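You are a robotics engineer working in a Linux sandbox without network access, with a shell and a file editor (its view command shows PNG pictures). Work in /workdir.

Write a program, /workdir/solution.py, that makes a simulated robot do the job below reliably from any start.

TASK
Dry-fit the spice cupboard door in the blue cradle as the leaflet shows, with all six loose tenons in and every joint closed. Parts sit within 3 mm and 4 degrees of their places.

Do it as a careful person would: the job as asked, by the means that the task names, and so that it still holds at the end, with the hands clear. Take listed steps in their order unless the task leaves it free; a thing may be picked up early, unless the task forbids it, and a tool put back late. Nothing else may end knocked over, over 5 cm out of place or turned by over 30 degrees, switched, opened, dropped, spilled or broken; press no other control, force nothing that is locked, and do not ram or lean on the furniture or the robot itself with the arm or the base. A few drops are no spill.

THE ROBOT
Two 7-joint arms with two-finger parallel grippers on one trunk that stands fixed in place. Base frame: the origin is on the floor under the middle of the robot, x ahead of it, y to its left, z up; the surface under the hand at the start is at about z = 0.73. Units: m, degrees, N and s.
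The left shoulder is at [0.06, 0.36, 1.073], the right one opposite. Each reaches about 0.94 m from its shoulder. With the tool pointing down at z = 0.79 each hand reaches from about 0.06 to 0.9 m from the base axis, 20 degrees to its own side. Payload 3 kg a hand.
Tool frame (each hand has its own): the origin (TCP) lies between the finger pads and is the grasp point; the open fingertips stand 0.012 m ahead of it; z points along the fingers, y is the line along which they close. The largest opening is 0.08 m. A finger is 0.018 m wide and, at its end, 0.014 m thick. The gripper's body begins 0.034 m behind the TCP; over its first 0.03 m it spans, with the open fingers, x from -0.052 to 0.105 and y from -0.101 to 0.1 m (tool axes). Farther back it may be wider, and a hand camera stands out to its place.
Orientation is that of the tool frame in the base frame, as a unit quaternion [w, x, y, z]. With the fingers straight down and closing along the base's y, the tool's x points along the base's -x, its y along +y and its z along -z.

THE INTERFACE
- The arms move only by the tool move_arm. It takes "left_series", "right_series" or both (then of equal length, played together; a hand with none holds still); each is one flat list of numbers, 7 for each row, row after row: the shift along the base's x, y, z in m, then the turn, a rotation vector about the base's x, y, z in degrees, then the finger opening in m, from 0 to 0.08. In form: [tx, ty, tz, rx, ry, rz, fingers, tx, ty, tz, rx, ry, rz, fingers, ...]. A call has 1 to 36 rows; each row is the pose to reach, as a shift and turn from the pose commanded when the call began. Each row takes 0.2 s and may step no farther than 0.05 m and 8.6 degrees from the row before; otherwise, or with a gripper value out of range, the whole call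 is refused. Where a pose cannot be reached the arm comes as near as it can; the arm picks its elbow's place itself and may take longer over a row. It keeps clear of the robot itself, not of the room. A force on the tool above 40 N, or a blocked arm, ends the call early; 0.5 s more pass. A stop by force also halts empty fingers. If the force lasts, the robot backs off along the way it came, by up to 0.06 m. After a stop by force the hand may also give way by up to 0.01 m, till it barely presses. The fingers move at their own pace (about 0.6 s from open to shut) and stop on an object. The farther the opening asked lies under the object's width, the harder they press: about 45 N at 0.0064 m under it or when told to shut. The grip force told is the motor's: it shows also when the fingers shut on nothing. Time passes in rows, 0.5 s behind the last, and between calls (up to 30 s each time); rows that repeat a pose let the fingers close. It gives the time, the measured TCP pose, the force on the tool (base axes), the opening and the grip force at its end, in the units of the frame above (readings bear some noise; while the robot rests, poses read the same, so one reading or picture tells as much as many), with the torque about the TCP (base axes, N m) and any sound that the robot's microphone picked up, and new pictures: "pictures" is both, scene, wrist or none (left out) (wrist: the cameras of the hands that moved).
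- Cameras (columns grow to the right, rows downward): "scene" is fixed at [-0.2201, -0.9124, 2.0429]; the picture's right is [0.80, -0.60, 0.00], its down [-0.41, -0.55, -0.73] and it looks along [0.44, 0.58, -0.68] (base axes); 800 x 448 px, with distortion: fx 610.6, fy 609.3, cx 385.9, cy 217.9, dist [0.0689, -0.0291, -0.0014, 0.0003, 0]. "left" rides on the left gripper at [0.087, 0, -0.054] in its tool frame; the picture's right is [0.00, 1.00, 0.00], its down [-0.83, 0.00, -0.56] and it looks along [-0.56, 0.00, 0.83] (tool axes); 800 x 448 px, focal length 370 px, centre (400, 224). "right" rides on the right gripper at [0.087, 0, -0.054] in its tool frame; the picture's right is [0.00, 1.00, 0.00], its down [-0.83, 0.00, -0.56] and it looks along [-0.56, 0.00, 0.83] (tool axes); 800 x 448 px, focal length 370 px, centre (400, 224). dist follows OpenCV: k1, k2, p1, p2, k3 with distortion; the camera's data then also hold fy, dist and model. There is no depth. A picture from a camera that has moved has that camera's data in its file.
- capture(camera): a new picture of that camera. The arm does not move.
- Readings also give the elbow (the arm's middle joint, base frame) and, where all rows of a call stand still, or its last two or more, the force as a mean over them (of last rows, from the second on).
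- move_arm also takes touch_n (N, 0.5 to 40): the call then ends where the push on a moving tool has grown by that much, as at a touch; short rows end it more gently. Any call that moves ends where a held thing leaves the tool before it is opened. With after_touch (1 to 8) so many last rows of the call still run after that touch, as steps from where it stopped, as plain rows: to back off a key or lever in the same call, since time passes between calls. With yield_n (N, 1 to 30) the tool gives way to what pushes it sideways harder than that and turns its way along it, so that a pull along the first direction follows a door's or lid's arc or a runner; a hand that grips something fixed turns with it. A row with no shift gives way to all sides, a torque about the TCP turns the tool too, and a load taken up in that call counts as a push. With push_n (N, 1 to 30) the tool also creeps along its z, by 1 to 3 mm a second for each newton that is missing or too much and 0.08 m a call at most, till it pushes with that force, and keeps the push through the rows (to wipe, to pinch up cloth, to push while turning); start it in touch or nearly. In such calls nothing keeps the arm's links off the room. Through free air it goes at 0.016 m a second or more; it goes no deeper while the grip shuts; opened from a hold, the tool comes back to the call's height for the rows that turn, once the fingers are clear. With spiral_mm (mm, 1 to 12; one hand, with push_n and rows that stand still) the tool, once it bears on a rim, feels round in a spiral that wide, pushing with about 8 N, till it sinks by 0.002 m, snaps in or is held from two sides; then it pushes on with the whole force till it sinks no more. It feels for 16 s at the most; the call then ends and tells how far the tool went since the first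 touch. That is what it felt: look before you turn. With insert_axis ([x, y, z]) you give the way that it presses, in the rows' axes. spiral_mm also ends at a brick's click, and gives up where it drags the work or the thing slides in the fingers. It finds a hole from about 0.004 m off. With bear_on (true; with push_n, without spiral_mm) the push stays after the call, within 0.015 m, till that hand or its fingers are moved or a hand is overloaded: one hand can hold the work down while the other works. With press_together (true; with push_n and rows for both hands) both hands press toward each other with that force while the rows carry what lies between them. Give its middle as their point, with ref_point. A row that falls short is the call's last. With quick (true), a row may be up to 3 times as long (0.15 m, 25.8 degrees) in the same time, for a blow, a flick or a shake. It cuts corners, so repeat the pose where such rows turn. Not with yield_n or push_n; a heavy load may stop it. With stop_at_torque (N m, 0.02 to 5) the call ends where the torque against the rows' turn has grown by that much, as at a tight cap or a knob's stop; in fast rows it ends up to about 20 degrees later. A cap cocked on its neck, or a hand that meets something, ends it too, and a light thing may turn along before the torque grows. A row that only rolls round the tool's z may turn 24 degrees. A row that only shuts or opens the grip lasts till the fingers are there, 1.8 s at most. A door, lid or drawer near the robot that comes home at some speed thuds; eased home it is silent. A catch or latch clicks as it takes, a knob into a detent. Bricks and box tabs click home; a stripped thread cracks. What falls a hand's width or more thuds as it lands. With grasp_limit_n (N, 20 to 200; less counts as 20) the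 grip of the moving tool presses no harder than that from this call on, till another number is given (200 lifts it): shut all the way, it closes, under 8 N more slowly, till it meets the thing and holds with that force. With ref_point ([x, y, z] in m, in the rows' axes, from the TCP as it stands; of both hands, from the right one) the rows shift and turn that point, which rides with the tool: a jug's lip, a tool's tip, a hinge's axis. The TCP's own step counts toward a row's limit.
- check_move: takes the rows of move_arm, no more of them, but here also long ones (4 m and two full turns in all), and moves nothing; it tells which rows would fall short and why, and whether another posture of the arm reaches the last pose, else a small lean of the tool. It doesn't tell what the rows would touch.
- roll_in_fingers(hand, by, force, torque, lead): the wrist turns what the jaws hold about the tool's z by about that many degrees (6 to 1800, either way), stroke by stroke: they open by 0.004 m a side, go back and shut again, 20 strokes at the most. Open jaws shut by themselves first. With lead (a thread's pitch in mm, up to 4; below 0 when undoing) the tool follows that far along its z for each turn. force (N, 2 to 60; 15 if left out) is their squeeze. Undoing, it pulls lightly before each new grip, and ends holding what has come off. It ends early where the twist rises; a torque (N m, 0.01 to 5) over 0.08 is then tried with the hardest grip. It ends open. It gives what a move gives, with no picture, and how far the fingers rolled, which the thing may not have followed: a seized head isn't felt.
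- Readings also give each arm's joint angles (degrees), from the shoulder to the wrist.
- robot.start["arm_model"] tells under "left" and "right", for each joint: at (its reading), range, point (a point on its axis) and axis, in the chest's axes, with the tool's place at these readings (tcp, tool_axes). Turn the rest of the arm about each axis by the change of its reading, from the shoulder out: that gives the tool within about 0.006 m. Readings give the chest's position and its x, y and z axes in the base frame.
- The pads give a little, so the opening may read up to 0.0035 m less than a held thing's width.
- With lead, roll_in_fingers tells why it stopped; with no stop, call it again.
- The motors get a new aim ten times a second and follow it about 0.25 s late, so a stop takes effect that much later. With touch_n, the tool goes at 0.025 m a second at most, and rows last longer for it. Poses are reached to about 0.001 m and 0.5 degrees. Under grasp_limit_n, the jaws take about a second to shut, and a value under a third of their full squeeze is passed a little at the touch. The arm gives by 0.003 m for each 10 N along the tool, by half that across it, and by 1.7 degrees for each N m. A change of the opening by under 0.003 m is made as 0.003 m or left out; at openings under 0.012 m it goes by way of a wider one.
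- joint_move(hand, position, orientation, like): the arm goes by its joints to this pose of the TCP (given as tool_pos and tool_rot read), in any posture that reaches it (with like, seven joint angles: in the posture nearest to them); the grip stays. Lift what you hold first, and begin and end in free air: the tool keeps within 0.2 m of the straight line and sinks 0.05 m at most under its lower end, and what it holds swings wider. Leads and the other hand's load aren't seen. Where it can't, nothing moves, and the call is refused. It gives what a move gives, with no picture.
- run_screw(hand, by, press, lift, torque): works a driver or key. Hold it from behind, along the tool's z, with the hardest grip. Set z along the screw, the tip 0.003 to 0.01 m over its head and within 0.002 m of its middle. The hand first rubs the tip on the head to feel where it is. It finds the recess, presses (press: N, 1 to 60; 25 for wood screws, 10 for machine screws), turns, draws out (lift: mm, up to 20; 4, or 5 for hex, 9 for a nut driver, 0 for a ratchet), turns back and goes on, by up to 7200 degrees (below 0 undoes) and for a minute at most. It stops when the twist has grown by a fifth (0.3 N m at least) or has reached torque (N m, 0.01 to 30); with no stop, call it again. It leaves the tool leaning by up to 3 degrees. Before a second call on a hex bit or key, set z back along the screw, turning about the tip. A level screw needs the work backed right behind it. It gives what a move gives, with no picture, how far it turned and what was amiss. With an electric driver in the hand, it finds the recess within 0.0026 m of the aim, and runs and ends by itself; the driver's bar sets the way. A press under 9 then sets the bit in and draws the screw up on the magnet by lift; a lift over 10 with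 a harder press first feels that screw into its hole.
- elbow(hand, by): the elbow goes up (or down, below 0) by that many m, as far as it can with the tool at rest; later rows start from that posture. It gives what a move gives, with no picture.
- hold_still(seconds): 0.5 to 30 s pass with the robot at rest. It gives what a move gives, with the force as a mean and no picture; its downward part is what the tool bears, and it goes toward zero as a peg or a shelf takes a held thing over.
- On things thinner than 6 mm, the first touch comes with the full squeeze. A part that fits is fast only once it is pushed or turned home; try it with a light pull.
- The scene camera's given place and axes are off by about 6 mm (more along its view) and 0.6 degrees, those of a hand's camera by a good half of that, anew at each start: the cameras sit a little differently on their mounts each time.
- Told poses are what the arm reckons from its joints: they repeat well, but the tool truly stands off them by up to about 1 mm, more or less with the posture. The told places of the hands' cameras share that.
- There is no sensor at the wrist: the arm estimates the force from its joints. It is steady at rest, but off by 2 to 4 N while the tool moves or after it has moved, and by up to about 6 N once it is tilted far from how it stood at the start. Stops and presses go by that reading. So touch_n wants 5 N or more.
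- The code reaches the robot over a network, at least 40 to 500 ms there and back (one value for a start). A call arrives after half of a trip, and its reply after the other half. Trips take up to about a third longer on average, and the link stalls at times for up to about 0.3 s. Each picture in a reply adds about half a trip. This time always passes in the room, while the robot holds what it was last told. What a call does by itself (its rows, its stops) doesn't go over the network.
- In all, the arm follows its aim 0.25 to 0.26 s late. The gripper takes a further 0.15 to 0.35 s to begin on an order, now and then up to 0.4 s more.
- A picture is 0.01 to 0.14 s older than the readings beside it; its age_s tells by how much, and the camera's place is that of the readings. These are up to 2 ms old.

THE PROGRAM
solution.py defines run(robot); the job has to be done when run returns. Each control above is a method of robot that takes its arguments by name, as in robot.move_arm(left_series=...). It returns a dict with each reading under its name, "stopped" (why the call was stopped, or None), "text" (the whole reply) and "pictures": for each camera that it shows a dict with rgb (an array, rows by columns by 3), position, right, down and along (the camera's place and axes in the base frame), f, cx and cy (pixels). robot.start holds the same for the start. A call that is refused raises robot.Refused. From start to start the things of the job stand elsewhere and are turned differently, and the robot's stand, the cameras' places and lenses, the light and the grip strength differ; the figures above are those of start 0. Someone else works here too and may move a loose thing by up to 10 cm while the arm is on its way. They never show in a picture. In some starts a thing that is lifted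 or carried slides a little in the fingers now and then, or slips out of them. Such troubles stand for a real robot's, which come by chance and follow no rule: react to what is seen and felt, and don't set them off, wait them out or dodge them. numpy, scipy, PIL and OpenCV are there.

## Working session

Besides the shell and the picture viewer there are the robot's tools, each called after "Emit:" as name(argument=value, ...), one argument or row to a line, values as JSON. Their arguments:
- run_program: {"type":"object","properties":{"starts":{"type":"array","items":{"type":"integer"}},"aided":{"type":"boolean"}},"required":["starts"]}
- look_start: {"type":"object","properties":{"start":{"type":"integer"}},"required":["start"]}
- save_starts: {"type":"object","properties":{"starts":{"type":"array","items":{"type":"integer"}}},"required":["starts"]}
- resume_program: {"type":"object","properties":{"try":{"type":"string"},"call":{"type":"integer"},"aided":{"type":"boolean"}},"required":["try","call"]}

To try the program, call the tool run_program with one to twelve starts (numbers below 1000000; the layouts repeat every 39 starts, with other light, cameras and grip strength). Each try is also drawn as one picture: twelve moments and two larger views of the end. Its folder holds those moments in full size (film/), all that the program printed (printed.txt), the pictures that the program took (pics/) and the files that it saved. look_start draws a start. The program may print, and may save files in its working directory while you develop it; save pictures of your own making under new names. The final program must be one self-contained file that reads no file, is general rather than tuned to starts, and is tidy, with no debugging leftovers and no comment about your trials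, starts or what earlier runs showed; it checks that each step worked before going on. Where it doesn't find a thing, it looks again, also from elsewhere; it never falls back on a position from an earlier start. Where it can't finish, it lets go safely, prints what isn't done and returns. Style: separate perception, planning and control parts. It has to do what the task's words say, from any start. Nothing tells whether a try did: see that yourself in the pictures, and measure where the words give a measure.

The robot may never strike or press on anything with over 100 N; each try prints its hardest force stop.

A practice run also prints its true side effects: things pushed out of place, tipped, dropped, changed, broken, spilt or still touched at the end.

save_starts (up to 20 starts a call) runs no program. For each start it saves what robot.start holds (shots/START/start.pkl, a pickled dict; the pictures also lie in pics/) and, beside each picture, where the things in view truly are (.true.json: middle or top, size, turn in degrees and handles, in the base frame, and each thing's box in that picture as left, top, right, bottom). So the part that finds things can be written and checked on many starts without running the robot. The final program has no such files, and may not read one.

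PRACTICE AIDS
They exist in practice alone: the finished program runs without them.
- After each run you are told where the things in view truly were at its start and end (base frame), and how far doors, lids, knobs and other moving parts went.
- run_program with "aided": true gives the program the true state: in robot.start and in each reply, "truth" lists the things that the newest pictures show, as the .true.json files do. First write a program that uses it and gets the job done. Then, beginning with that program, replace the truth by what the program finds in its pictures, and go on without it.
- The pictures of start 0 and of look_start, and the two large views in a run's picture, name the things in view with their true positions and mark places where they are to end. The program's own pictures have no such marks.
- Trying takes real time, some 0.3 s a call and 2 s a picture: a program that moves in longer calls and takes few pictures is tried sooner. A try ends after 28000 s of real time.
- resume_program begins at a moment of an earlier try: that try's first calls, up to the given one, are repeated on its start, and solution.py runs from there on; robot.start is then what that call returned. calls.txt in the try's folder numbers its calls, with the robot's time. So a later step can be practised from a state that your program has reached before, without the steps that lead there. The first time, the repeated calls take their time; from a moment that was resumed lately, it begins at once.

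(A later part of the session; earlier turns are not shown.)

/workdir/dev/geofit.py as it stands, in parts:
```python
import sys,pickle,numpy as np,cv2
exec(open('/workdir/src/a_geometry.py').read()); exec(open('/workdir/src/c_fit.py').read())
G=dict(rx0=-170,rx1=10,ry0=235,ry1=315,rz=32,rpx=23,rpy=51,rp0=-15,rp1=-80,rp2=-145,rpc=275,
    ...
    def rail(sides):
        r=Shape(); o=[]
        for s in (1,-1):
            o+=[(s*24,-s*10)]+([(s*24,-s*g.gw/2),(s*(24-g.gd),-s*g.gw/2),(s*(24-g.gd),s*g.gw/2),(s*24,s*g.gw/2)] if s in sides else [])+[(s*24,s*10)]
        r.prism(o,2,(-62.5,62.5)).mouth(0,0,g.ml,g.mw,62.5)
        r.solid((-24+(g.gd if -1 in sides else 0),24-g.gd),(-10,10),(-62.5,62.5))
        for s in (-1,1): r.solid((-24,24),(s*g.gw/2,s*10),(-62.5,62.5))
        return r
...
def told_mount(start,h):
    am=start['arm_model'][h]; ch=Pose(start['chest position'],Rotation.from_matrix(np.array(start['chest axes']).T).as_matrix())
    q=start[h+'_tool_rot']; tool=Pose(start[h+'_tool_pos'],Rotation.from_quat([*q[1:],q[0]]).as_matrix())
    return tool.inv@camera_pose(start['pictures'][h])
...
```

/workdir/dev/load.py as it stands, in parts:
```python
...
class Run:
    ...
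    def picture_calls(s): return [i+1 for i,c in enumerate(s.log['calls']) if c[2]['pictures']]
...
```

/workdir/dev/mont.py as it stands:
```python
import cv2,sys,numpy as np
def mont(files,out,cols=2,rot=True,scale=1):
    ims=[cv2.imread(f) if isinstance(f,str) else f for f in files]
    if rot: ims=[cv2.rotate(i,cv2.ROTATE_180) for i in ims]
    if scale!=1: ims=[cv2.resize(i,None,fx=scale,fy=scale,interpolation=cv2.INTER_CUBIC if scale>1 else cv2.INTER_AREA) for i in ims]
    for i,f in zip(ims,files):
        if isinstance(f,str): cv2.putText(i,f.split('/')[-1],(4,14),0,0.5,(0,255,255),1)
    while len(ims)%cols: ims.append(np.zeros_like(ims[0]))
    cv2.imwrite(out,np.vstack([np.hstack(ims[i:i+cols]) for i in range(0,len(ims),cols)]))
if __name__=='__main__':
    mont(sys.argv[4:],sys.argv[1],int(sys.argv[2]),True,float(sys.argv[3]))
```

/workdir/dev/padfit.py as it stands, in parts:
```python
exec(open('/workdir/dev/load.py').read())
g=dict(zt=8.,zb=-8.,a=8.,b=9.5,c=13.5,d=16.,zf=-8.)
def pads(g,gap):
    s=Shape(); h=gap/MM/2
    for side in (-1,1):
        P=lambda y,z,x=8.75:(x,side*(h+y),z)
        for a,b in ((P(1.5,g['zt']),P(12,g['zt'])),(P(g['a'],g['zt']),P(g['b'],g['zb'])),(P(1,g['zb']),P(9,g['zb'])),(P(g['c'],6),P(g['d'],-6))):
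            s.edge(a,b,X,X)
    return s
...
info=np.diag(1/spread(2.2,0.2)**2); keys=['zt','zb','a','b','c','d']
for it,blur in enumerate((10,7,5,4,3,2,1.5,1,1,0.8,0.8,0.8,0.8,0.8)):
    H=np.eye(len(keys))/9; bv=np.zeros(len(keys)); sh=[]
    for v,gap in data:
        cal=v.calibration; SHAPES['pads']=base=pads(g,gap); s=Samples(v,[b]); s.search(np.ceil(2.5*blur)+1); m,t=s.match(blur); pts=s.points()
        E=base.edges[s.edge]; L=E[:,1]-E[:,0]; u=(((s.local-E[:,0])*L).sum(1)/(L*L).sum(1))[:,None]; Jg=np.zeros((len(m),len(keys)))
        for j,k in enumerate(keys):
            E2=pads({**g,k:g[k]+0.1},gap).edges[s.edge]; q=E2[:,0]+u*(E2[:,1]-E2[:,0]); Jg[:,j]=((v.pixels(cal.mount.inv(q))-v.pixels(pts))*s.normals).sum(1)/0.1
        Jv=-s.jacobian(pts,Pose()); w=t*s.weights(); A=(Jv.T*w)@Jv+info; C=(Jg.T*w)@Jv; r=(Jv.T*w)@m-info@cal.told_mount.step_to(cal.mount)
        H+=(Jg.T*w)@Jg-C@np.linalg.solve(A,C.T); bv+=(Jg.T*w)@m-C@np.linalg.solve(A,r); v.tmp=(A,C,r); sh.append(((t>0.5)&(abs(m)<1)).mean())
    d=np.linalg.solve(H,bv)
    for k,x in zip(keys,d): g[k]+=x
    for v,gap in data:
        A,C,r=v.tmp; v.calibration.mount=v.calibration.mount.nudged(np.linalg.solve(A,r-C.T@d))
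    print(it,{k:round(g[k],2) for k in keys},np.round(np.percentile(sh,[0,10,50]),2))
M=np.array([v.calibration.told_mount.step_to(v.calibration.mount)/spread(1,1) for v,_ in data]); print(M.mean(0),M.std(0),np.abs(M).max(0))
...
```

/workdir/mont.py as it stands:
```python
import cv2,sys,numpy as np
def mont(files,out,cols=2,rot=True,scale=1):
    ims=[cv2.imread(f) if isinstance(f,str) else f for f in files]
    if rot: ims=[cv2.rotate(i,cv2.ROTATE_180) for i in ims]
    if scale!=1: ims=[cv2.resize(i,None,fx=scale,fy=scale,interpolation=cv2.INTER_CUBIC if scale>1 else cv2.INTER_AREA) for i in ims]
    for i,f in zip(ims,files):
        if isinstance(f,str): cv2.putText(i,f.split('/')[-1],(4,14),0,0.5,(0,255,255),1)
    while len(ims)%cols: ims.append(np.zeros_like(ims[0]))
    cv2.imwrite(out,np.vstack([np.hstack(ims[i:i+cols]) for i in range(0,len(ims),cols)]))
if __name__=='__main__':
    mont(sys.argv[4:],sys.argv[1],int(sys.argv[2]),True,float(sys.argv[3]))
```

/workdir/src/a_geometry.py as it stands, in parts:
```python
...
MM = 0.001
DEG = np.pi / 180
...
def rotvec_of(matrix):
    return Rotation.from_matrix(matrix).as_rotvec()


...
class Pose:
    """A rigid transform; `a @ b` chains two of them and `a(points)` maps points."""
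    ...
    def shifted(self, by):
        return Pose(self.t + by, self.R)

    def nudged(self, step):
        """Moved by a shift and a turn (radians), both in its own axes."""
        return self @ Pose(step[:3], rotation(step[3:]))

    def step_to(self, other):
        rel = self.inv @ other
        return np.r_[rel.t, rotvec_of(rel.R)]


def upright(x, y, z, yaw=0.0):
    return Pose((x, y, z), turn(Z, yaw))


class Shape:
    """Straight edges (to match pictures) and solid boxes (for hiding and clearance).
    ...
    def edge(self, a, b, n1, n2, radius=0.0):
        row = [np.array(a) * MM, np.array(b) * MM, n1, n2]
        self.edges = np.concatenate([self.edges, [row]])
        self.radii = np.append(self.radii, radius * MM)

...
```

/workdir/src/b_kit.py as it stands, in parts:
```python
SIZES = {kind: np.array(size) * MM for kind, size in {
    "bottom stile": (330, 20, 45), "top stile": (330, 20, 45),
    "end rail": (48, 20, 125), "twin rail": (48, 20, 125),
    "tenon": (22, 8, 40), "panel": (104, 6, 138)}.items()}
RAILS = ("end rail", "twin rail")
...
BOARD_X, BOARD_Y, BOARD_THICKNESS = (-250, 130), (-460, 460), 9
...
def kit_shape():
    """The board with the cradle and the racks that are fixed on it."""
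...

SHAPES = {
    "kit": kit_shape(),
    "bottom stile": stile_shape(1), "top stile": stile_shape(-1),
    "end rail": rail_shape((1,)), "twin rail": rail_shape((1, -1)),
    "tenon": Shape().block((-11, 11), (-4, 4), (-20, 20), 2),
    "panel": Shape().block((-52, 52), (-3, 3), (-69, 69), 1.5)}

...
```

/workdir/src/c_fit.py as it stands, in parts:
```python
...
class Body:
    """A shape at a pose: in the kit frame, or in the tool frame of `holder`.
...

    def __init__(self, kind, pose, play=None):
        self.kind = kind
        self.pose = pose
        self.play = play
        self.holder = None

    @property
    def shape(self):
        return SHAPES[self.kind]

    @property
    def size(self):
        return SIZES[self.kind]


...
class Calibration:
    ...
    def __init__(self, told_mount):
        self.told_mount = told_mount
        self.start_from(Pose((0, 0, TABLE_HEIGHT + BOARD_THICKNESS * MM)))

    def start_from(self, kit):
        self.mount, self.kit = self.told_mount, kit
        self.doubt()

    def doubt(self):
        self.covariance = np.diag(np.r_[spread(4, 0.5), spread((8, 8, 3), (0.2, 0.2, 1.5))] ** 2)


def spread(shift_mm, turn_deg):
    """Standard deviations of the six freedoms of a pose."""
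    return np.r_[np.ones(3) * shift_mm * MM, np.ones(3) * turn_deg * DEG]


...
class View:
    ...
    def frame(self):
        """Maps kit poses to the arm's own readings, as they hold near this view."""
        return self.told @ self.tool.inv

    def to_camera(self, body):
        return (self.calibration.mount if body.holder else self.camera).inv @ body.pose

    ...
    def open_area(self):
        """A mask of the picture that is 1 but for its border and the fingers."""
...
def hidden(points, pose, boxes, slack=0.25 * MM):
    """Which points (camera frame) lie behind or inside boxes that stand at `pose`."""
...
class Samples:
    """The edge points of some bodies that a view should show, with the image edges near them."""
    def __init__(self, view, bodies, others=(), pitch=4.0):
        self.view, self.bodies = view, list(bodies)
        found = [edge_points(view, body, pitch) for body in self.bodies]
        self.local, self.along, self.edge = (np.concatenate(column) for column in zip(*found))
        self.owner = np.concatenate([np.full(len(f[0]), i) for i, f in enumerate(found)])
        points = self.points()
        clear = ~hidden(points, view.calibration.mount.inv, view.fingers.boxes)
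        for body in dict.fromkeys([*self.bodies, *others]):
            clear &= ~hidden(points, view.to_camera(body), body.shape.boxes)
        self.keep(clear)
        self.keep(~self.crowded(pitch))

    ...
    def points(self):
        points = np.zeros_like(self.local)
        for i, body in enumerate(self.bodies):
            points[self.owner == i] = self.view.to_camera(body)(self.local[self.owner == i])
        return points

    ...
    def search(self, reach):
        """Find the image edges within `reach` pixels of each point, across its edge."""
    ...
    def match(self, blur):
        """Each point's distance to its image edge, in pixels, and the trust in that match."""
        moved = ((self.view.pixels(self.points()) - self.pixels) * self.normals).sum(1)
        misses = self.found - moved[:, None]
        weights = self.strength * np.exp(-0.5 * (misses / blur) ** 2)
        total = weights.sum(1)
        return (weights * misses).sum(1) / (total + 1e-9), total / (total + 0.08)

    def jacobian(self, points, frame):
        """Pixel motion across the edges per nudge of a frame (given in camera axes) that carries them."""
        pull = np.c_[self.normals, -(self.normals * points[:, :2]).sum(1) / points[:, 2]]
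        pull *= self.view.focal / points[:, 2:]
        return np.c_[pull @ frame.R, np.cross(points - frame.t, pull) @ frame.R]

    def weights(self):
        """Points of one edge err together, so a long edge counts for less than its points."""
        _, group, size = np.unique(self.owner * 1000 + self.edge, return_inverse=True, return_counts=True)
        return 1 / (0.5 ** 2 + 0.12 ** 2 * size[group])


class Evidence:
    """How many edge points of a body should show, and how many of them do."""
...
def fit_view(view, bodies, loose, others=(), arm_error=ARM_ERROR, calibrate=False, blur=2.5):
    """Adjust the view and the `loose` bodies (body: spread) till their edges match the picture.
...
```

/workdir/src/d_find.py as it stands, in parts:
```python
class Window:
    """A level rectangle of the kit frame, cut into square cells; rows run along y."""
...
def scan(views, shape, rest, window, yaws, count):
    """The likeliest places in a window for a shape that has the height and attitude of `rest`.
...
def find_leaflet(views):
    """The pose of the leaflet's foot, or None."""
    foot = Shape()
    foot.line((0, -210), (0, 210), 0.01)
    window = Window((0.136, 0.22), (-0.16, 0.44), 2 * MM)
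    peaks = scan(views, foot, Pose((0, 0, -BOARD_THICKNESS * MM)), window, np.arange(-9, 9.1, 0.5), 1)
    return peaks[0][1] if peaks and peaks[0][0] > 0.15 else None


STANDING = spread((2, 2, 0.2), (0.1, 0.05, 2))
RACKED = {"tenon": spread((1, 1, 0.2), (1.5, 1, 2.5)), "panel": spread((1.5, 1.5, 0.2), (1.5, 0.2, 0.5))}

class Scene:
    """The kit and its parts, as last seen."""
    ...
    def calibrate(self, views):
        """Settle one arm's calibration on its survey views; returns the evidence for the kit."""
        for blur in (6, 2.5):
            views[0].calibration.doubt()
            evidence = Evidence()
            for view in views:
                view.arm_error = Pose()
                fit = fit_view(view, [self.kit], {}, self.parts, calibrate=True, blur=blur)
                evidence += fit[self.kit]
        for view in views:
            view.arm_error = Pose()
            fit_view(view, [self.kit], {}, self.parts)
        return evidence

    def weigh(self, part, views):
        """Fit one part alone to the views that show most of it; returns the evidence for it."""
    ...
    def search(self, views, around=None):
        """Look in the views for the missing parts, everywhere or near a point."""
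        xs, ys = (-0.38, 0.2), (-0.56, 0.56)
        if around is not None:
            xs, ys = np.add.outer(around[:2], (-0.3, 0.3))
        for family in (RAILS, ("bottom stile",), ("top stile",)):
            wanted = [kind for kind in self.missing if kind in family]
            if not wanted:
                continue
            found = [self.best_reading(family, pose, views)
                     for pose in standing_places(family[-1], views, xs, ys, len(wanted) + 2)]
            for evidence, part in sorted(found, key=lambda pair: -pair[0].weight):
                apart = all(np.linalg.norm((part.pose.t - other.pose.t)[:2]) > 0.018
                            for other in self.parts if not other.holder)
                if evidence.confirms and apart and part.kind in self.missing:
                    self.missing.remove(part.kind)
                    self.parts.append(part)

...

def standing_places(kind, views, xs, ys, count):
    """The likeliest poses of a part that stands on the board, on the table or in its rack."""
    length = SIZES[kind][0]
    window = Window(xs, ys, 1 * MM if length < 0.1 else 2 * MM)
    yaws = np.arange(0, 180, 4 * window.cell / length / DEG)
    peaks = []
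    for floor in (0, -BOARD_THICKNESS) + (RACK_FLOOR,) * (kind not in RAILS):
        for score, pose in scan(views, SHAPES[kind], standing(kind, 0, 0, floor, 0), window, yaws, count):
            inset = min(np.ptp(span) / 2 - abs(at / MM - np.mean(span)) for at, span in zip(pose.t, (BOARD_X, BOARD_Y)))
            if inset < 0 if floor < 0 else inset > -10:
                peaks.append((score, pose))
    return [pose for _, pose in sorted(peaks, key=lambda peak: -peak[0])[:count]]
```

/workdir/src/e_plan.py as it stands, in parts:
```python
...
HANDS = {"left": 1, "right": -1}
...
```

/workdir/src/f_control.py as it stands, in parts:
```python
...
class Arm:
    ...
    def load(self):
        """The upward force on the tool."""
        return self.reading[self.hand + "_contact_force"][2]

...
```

View /workdir/v/a.png

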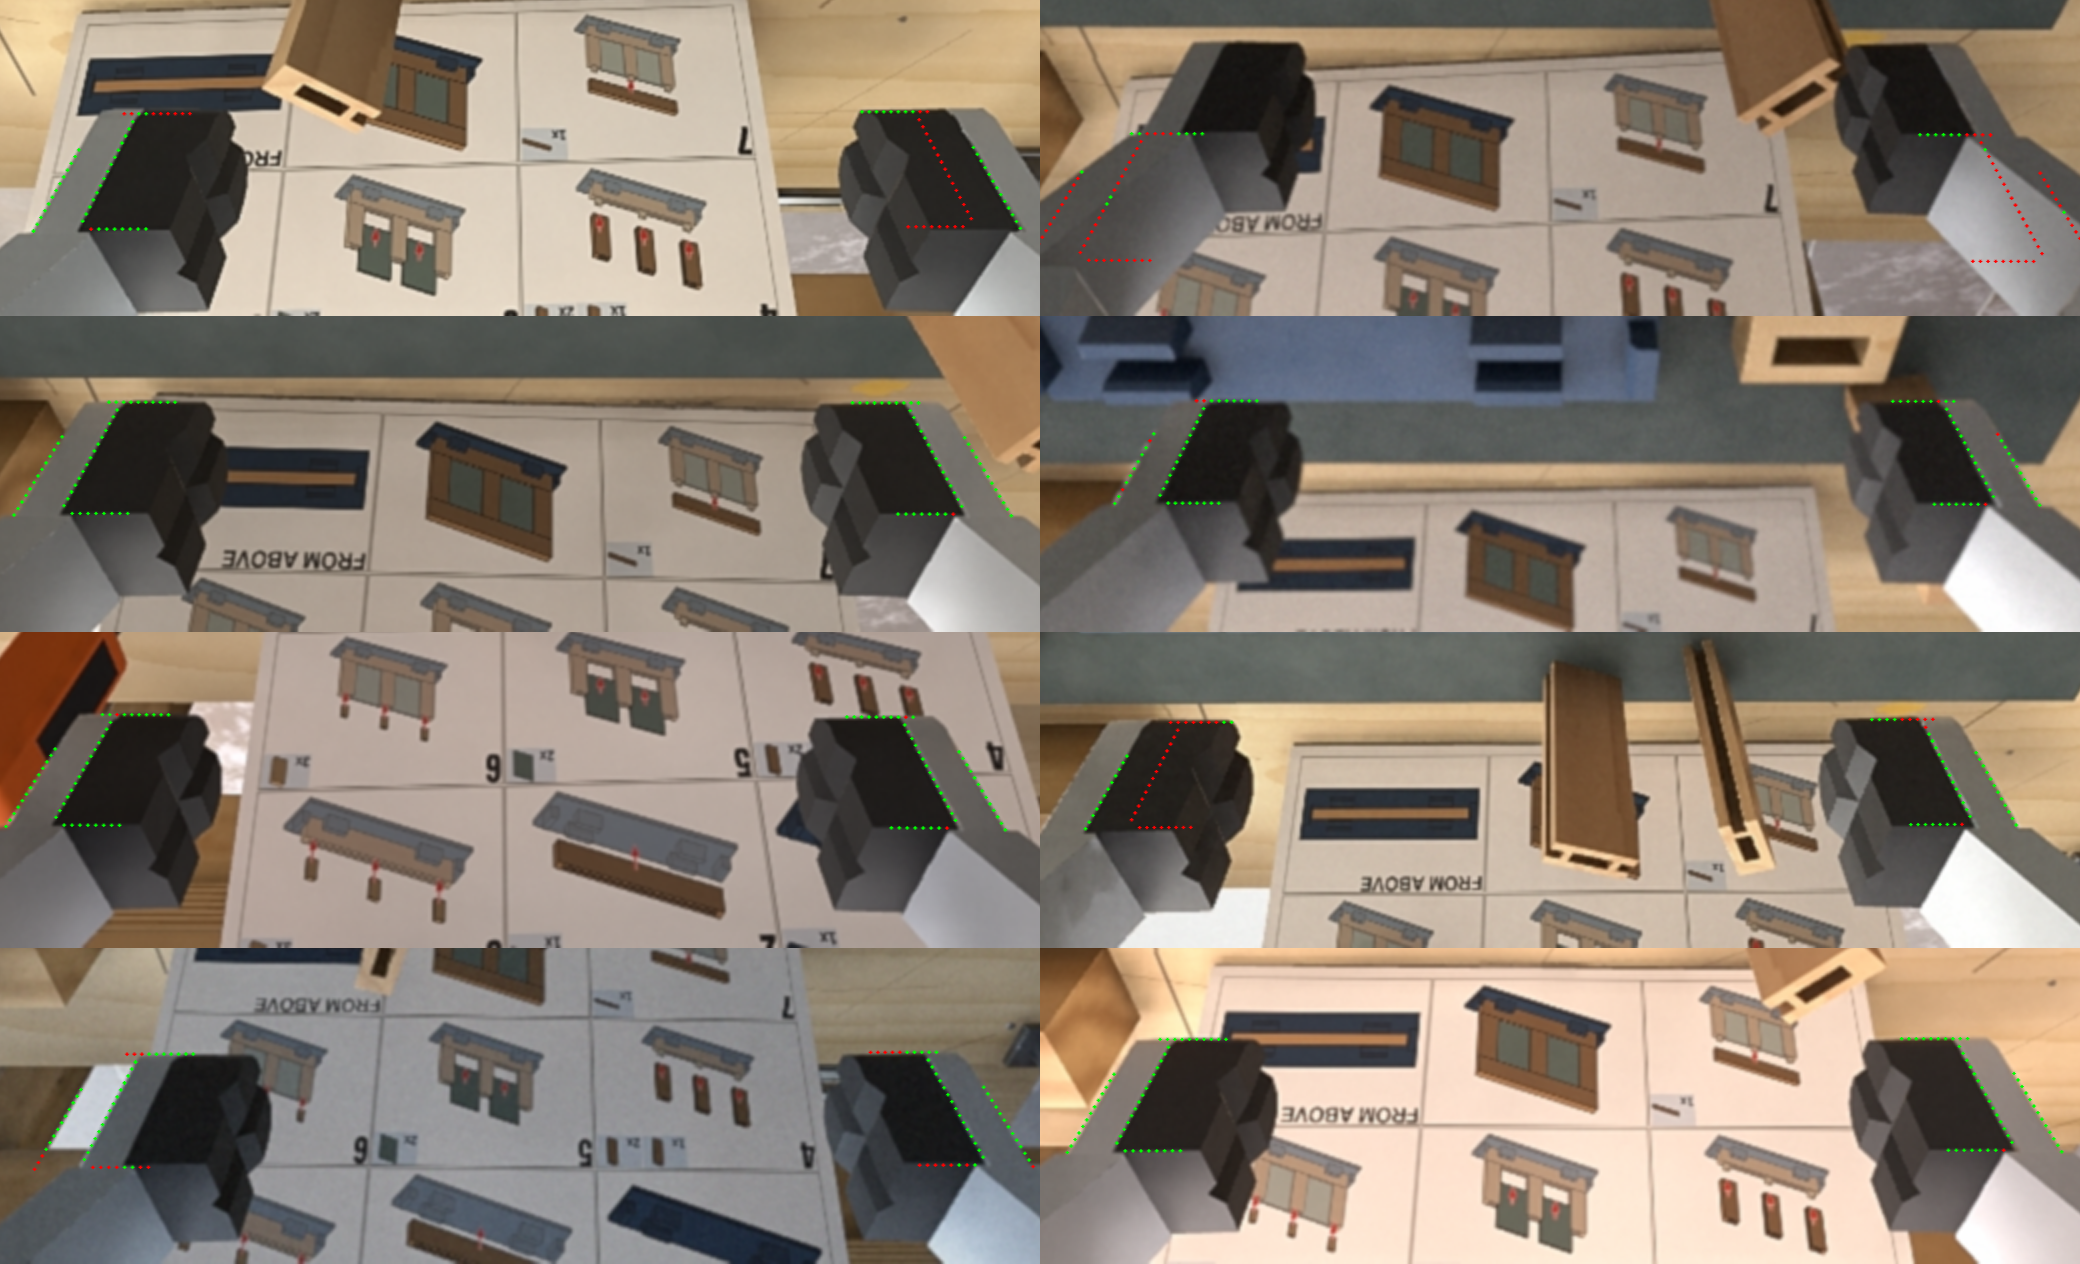

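```bash
cd /workdir; python3 - <<'E'
s=open('dev/padfit.py').read()
s=s.replace("g=dict(zt=8.,zb=-8.,a=8.,b=9.5,c=13.5,d=16.,zf=-8.)","g=dict(zt=10.,zb=-5.,a=9.35,b=9.4,c=14.15,d=14.27)")
s=s.replace("for it,blur in enumerate((10,7,5,4,3,2,1.5,1,1,0.8,0.8,0.8,0.8,0.8)):","""for v,gap in data:
    cal=v.calibration; SHAPES['pads']=pads(g,gap); best=[]
    for dx,dy,dz in itertools.product((-3,0,3),(-3,0,3),(-5,0,5)):
        cal.mount=cal.told_mount.nudged(np.array([dx,dy,dz,0,0,0])*MM)
        for blur in (4,3,2,1):
            s=Samples(v,[b]); s.search(np.ceil(2.5*blur)); m,t=s.match(blur); J=-s.jacobian(s.points(),Pose()); w=t*s.weights()
            cal.mount=cal.mount.nudged(np.linalg.solve((J.T*w)@J+info,(J.T*w)@m-info@cal.told_mount.step_to(cal.mount)))
        best.append((((t>0.5)&(abs(m)<1)).mean(),cal.mount))
    cal.mount=max(best,key=lambda p:p[0])[1]
for it,blur in enumerate((1,0.8,0.8,0.8,0.8,0.8,0.8,0.8)):""")
s=s.replace("round(g[k],2)","round(float(g[k]),2)")
open('dev/padfit.py','w').write(s)
E
python3 dev/padfit.py
```

```text
0 {'zt': 10.1, 'zb': -4.89, 'a': 9.09, 'b': 9.17, 'c': 13.91, 'd': 14.01} [0.33 0.93 0.98]
1 {'zt': 10.1, 'zb': -4.89, 'a': 9.09, 'b': 9.16, 'c': 13.9, 'd': 14.02} [0.31 0.93 0.98]
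2 {'zt': 10.1, 'zb': -4.89, 'a': 9.09, 'b': 9.16, 'c': 13.9, 'd': 14.02} [0.32 0.94 0.98]
3 {'zt': 10.1, 'zb': -4.89, 'a': 9.09, 'b': 9.16, 'c': 13.9, 'd': 14.02} [0.34 0.94 0.98]
4 {'zt': 10.1, 'zb': -4.89, 'a': 9.09, 'b': 9.16, 'c': 13.89, 'd': 14.02} [0.36 0.94 0.98]
5 {'zt': 10.1, 'zb': -4.89, 'a': 9.09, 'b': 9.16, 'c': 13.89, 'd': 14.02} [0.34 0.94 0.98]
6 {'zt': 10.1, 'zb': -4.89, 'a': 9.09, 'b': 9.16, 'c': 13.89, 'd': 14.01} [0.34 0.93 0.98]
7 {'zt': 10.1, 'zb': -4.89, 'a': 9.09, 'b': 9.16, 'c': 13.89, 'd': 14.01} [0.36 0.93 0.98]
[-0.25  0.23  0.16  0.   -0.03  0.02] [1.95 2.13 3.73 0.16 0.13 0.2 ] [4.67 5.31 9.9  0.65 0.35 0.69]
start0 [-2.42 -0.65  6.73 -0.14 -0.16  0.04] [-4.67 -1.28 -3.72  0.11 -0.21 -0.31]
```

```bash
cd /workdir; python3 - <<'E'
s=open('src/b_kit.py').read()
s=s.replace('''SHAPES = {
    "kit": kit_shape(),''','''def fingertip_shape():
    """The lines that a hand camera sees on its own fully open fingers, in the tool frame."""
    lines = [((41.5, 10.1), (52, 10.1)), ((41, -4.9), (49, -4.9)), ((49.1, 10.1), (49.1, -4.9)), ((53.9, 6), (54, -6))]
    fingertips = Shape()
    for side, line in itertools.product((-1, 1), lines):
        fingertips.edge(*[(8.75, side * y, z) for y, z in line], X, X)
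    return fingertips


SHAPES = {
    "kit": kit_shape(), "fingertips": fingertip_shape(),''')
s=s.replace('(-20, 20), 2),','(-20, 20), 2.2),').replace('(-69, 69), 1.5)}','(-69, 69), 2)}')
open('src/b_kit.py','w').write(s)

s=open('src/c_fit.py').read()
s=s.replace('''    def __init__(self, kind, pose, play=None):
        self.kind = kind
        self.pose = pose
        self.play = play
        self.holder = None

    @property
    def shape(self):
        return SHAPES[self.kind]

    @property
    def size(self):
        return SIZES[self.kind]
''','''    def __init__(self, kind, pose, play=None, holder=None):
        self.kind, self.shape = kind, SHAPES[kind]
        self.pose, self.play, self.holder = pose, play, holder
''')
s=s.replace('''        clear = ~hidden(points, view.calibration.mount.inv, view.fingers.boxes)
''','''        clear = ~hidden(points, view.calibration.mount.inv, view.fingers.boxes)
        clear |= np.array([body.kind == "fingertips" for body in self.bodies])[self.owner]
''')
s=s.replace("np.r_[spread(4, 0.5), spread((8, 8, 3), (0.2, 0.2, 1.5))]","np.r_[spread((3, 3, 4), 0.4), spread((8, 8, 3), (0.2, 0.2, 1.5))]")
open('src/c_fit.py','w').write(s)

s=open('src/d_find.py').read()
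s=s.replace('''    window = Window((0.136, 0.22), (-0.16, 0.44), 2 * MM)
    peaks = scan(views, foot, Pose((0, 0, -BOARD_THICKNESS * MM)), window, np.arange(-9, 9.1, 0.5), 1)
    return peaks[0][1] if peaks and peaks[0][0] > 0.15 else None
''','''    window = Window((0.141, 0.22), (-0.16, 0.44), 2 * MM)
    peaks = scan(views, foot, Pose((0, 0, -4 * MM)), window, np.arange(-9, 9.1, 0.5), 1)
    return peaks[0][1].shifted(-5 * MM * Z) if peaks and peaks[0][0] > 0.15 else None


def groove_marks(rail, views):
    """How clearly the top of a rail shows a groove at its +x and its -x end, from 0 to 1."""
    spots = np.array([[(end * x, y, 62.5) for x, y in ((19.5, 0), (19.5, -6.8), (19.5, 6.8), (13.7, 0))]
                      for end in (1, -1)]) * MM
    marks = []
    for view in views:
        pixels = view.pixels(view.to_camera(rail)(spots)).astype(np.float32)
        if cv2.remap(view.open_area(), pixels, None, cv2.INTER_NEAREST).all():
            colours = np.log(view.colours(pixels) + 20)
            marks.append(np.median(np.linalg.norm(colours[:, 1:] - colours[:, :1], axis=-1), axis=1))
    return np.minimum(np.array(marks) / 0.5, 1).mean(0) if marks else None


def identified(rail, views):
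    """A body of the kind and facing that the views show for a rail, or None if they don't tell."""
    marks = groove_marks(rail, views)
    if marks is None or marks.max() < 0.4:
        return None
    if marks.min() > 0.4:
        return Body("twin rail", rail.pose, rail.play)
    return Body("end rail", rail.pose @ upright(0, 0, 0, 180 * marks.argmax()), rail.play)
''')
s=s.replace('''RACKED = {"tenon": spread((1, 1, 0.2), (1.5, 1, 2.5)), "panel": spread((1.5, 1.5, 0.2), (1.5, 0.2, 0.5))}''','''RACKED = {"tenon": spread((0.4, 0.4, 0.1), (0.7, 0.5, 1)), "panel": spread((1, 1.5, 0.1), (1.5, 0.2, 0.5))}''')
s=s.replace('''        for blur in (6, 2.5):
            views[0].calibration.doubt()
            evidence = Evidence()
            for view in views:
                view.arm_error = Pose()
                fit = fit_view(view, [self.kit], {}, self.parts, calibrate=True, blur=blur)
                evidence += fit[self.kit]
''','''        both = [self.kit, Body("fingertips", Pose(), holder=views[0].hand)]
        for bodies, blur in (([self.kit], 6), (both, 6), (both, 2.5)):
            views[0].calibration.doubt()
            evidence = Evidence()
            for view in views:
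                view.arm_error = Pose()
                evidence += fit_view(view, bodies, {}, self.parts, calibrate=True, blur=blur)[self.kit]
''')
old=s[s.index('            found = [self.best_reading'):s.index('def standing_places')]
new='''            found = [self.reading(family[-1], pose, views)
                     for pose in standing_places(family[-1], views, xs, ys, len(wanted) + 2)]
            for evidence, part in sorted(filter(None, found), key=lambda pair: -pair[0].weight):
                apart = all(np.linalg.norm((part.pose.t - other.pose.t)[:2]) > 0.018
                            for other in self.parts if not other.holder)
                if apart and part.kind in self.missing:
                    self.missing.remove(part.kind)
                    self.parts.append(part)

    def reading(self, kind, pose, views):
        """The evidence for a part of that family at a pose and its body; None if it isn't there."""
        part = Body(kind, pose, STANDING)
        evidence = self.weigh(part, views)
        if kind in RAILS and evidence.share > 0.4:
            part = identified(part, views)
            evidence = self.weigh(part, views) if part else Evidence()
        return (evidence, part) if evidence.confirms else None


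'''
s=s.replace(old,new)
open('src/d_find.py','w').write(s)
E
cat > /tmp/a.py <<'E'
exec(open('/workdir/dev/load.py').read())
f=SHAPES['fingertips']; f.edges[:,:2,1]-=np.sign(f.edges[:,:2,1])*0.025
R=Run('010'); sc=Scene()
calls=R.picture_calls()
V=[R.view(n) for n in calls[1:13]]
for h in HANDS:
    own=[v for v in V if v.hand==h]; R.cal[h].start_from(Pose((0.636,0.009,0.739))); t=time.time()
    e=sc.calibrate(own); c=R.cal[h]; print(h,e.points,e.share,c.told_mount.step_to(c.mount)/spread(1,1),c.kit.t*1000,rotvec_of(c.kit.R)/DEG,time.time()-t)
    print(np.array([Pose().step_to(v.arm_error)/spread(1,1) for v in own]))
sc.search(V); print([(p.kind,p.pose.t*1000,p.pose.yaw,groove_marks(p,V)) for p in sc.parts[-3:]],sc.missing)
l=find_leaflet(V); print(l.t,l.yaw, pickle.load(open('/workdir/dev/leaflets.pkl','rb'))[19])
E
python3 /tmp/a.py
```

```text
left 5609 0.8554109466928151 [ 2.16 -2.23  5.24 -0.05 -0.21  0.08] [636.37   8.65 738.01] [-0.14 -0.06 -0.02] 0.8099737167358398
[[ 0.7   0.14  0.66  0.04 -0.01 -0.04]
 [ 1.46 -0.54  0.3  -0.09 -0.11 -0.01]
 [ 1.02  0.09 -0.76  0.03  0.09  0.09]
 [-0.19 -0.52 -0.49  0.01  0.08 -0.01]
 [ 1.02  0.56 -0.62  0.03  0.09 -0.03]
 [ 1.91  0.05  0.52 -0.07 -0.16 -0.02]]
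right 5672 0.8508462623413258 [ 0.55 -1.71  3.91  0.03  0.14  0.23] [636.59  10.15 737.04] [ 0.08  0.09 -0.08] 0.8216133117675781
[[ 0.63  0.09  0.57  0.01 -0.04 -0.01]
 [ 2.08  0.23  0.3   0.05 -0.14 -0.01]
 [ 1.53  0.31 -0.69 -0.03  0.06 -0.04]
 [ 0.12  0.05 -0.62  0.07  0.04 -0.02]
 [ 0.9  -0.12 -0.4   0.06  0.02 -0.  ]
 [ 2.78 -0.38  0.47 -0.03 -0.33  0.04]]
[('end rail', array([-198.72,  212.49,   62.63]), np.float64(-117.50940306683688), array([0.94, 0.04], dtype=float32)), ('twin rail', array([-79.53, 361.32,  62.79]), np.float64(129.98034907192428), array([1., 1.], dtype=float32)), ('end rail', array([-124.84,  194.25,   62.18]), np.float64(-176.83372160775187), array([0.97, 0.12], dtype=float32))] []
[ 0.17  0.19 -0.01] 4.0 (array([ 0.17,  0.18, -0.01]), array([[ 1.  , -0.07,  0.  ],
       [ 0.07,  1.  ,  0.  ],
       [ 0.  ,  0.  ,  1.  ]]))
```

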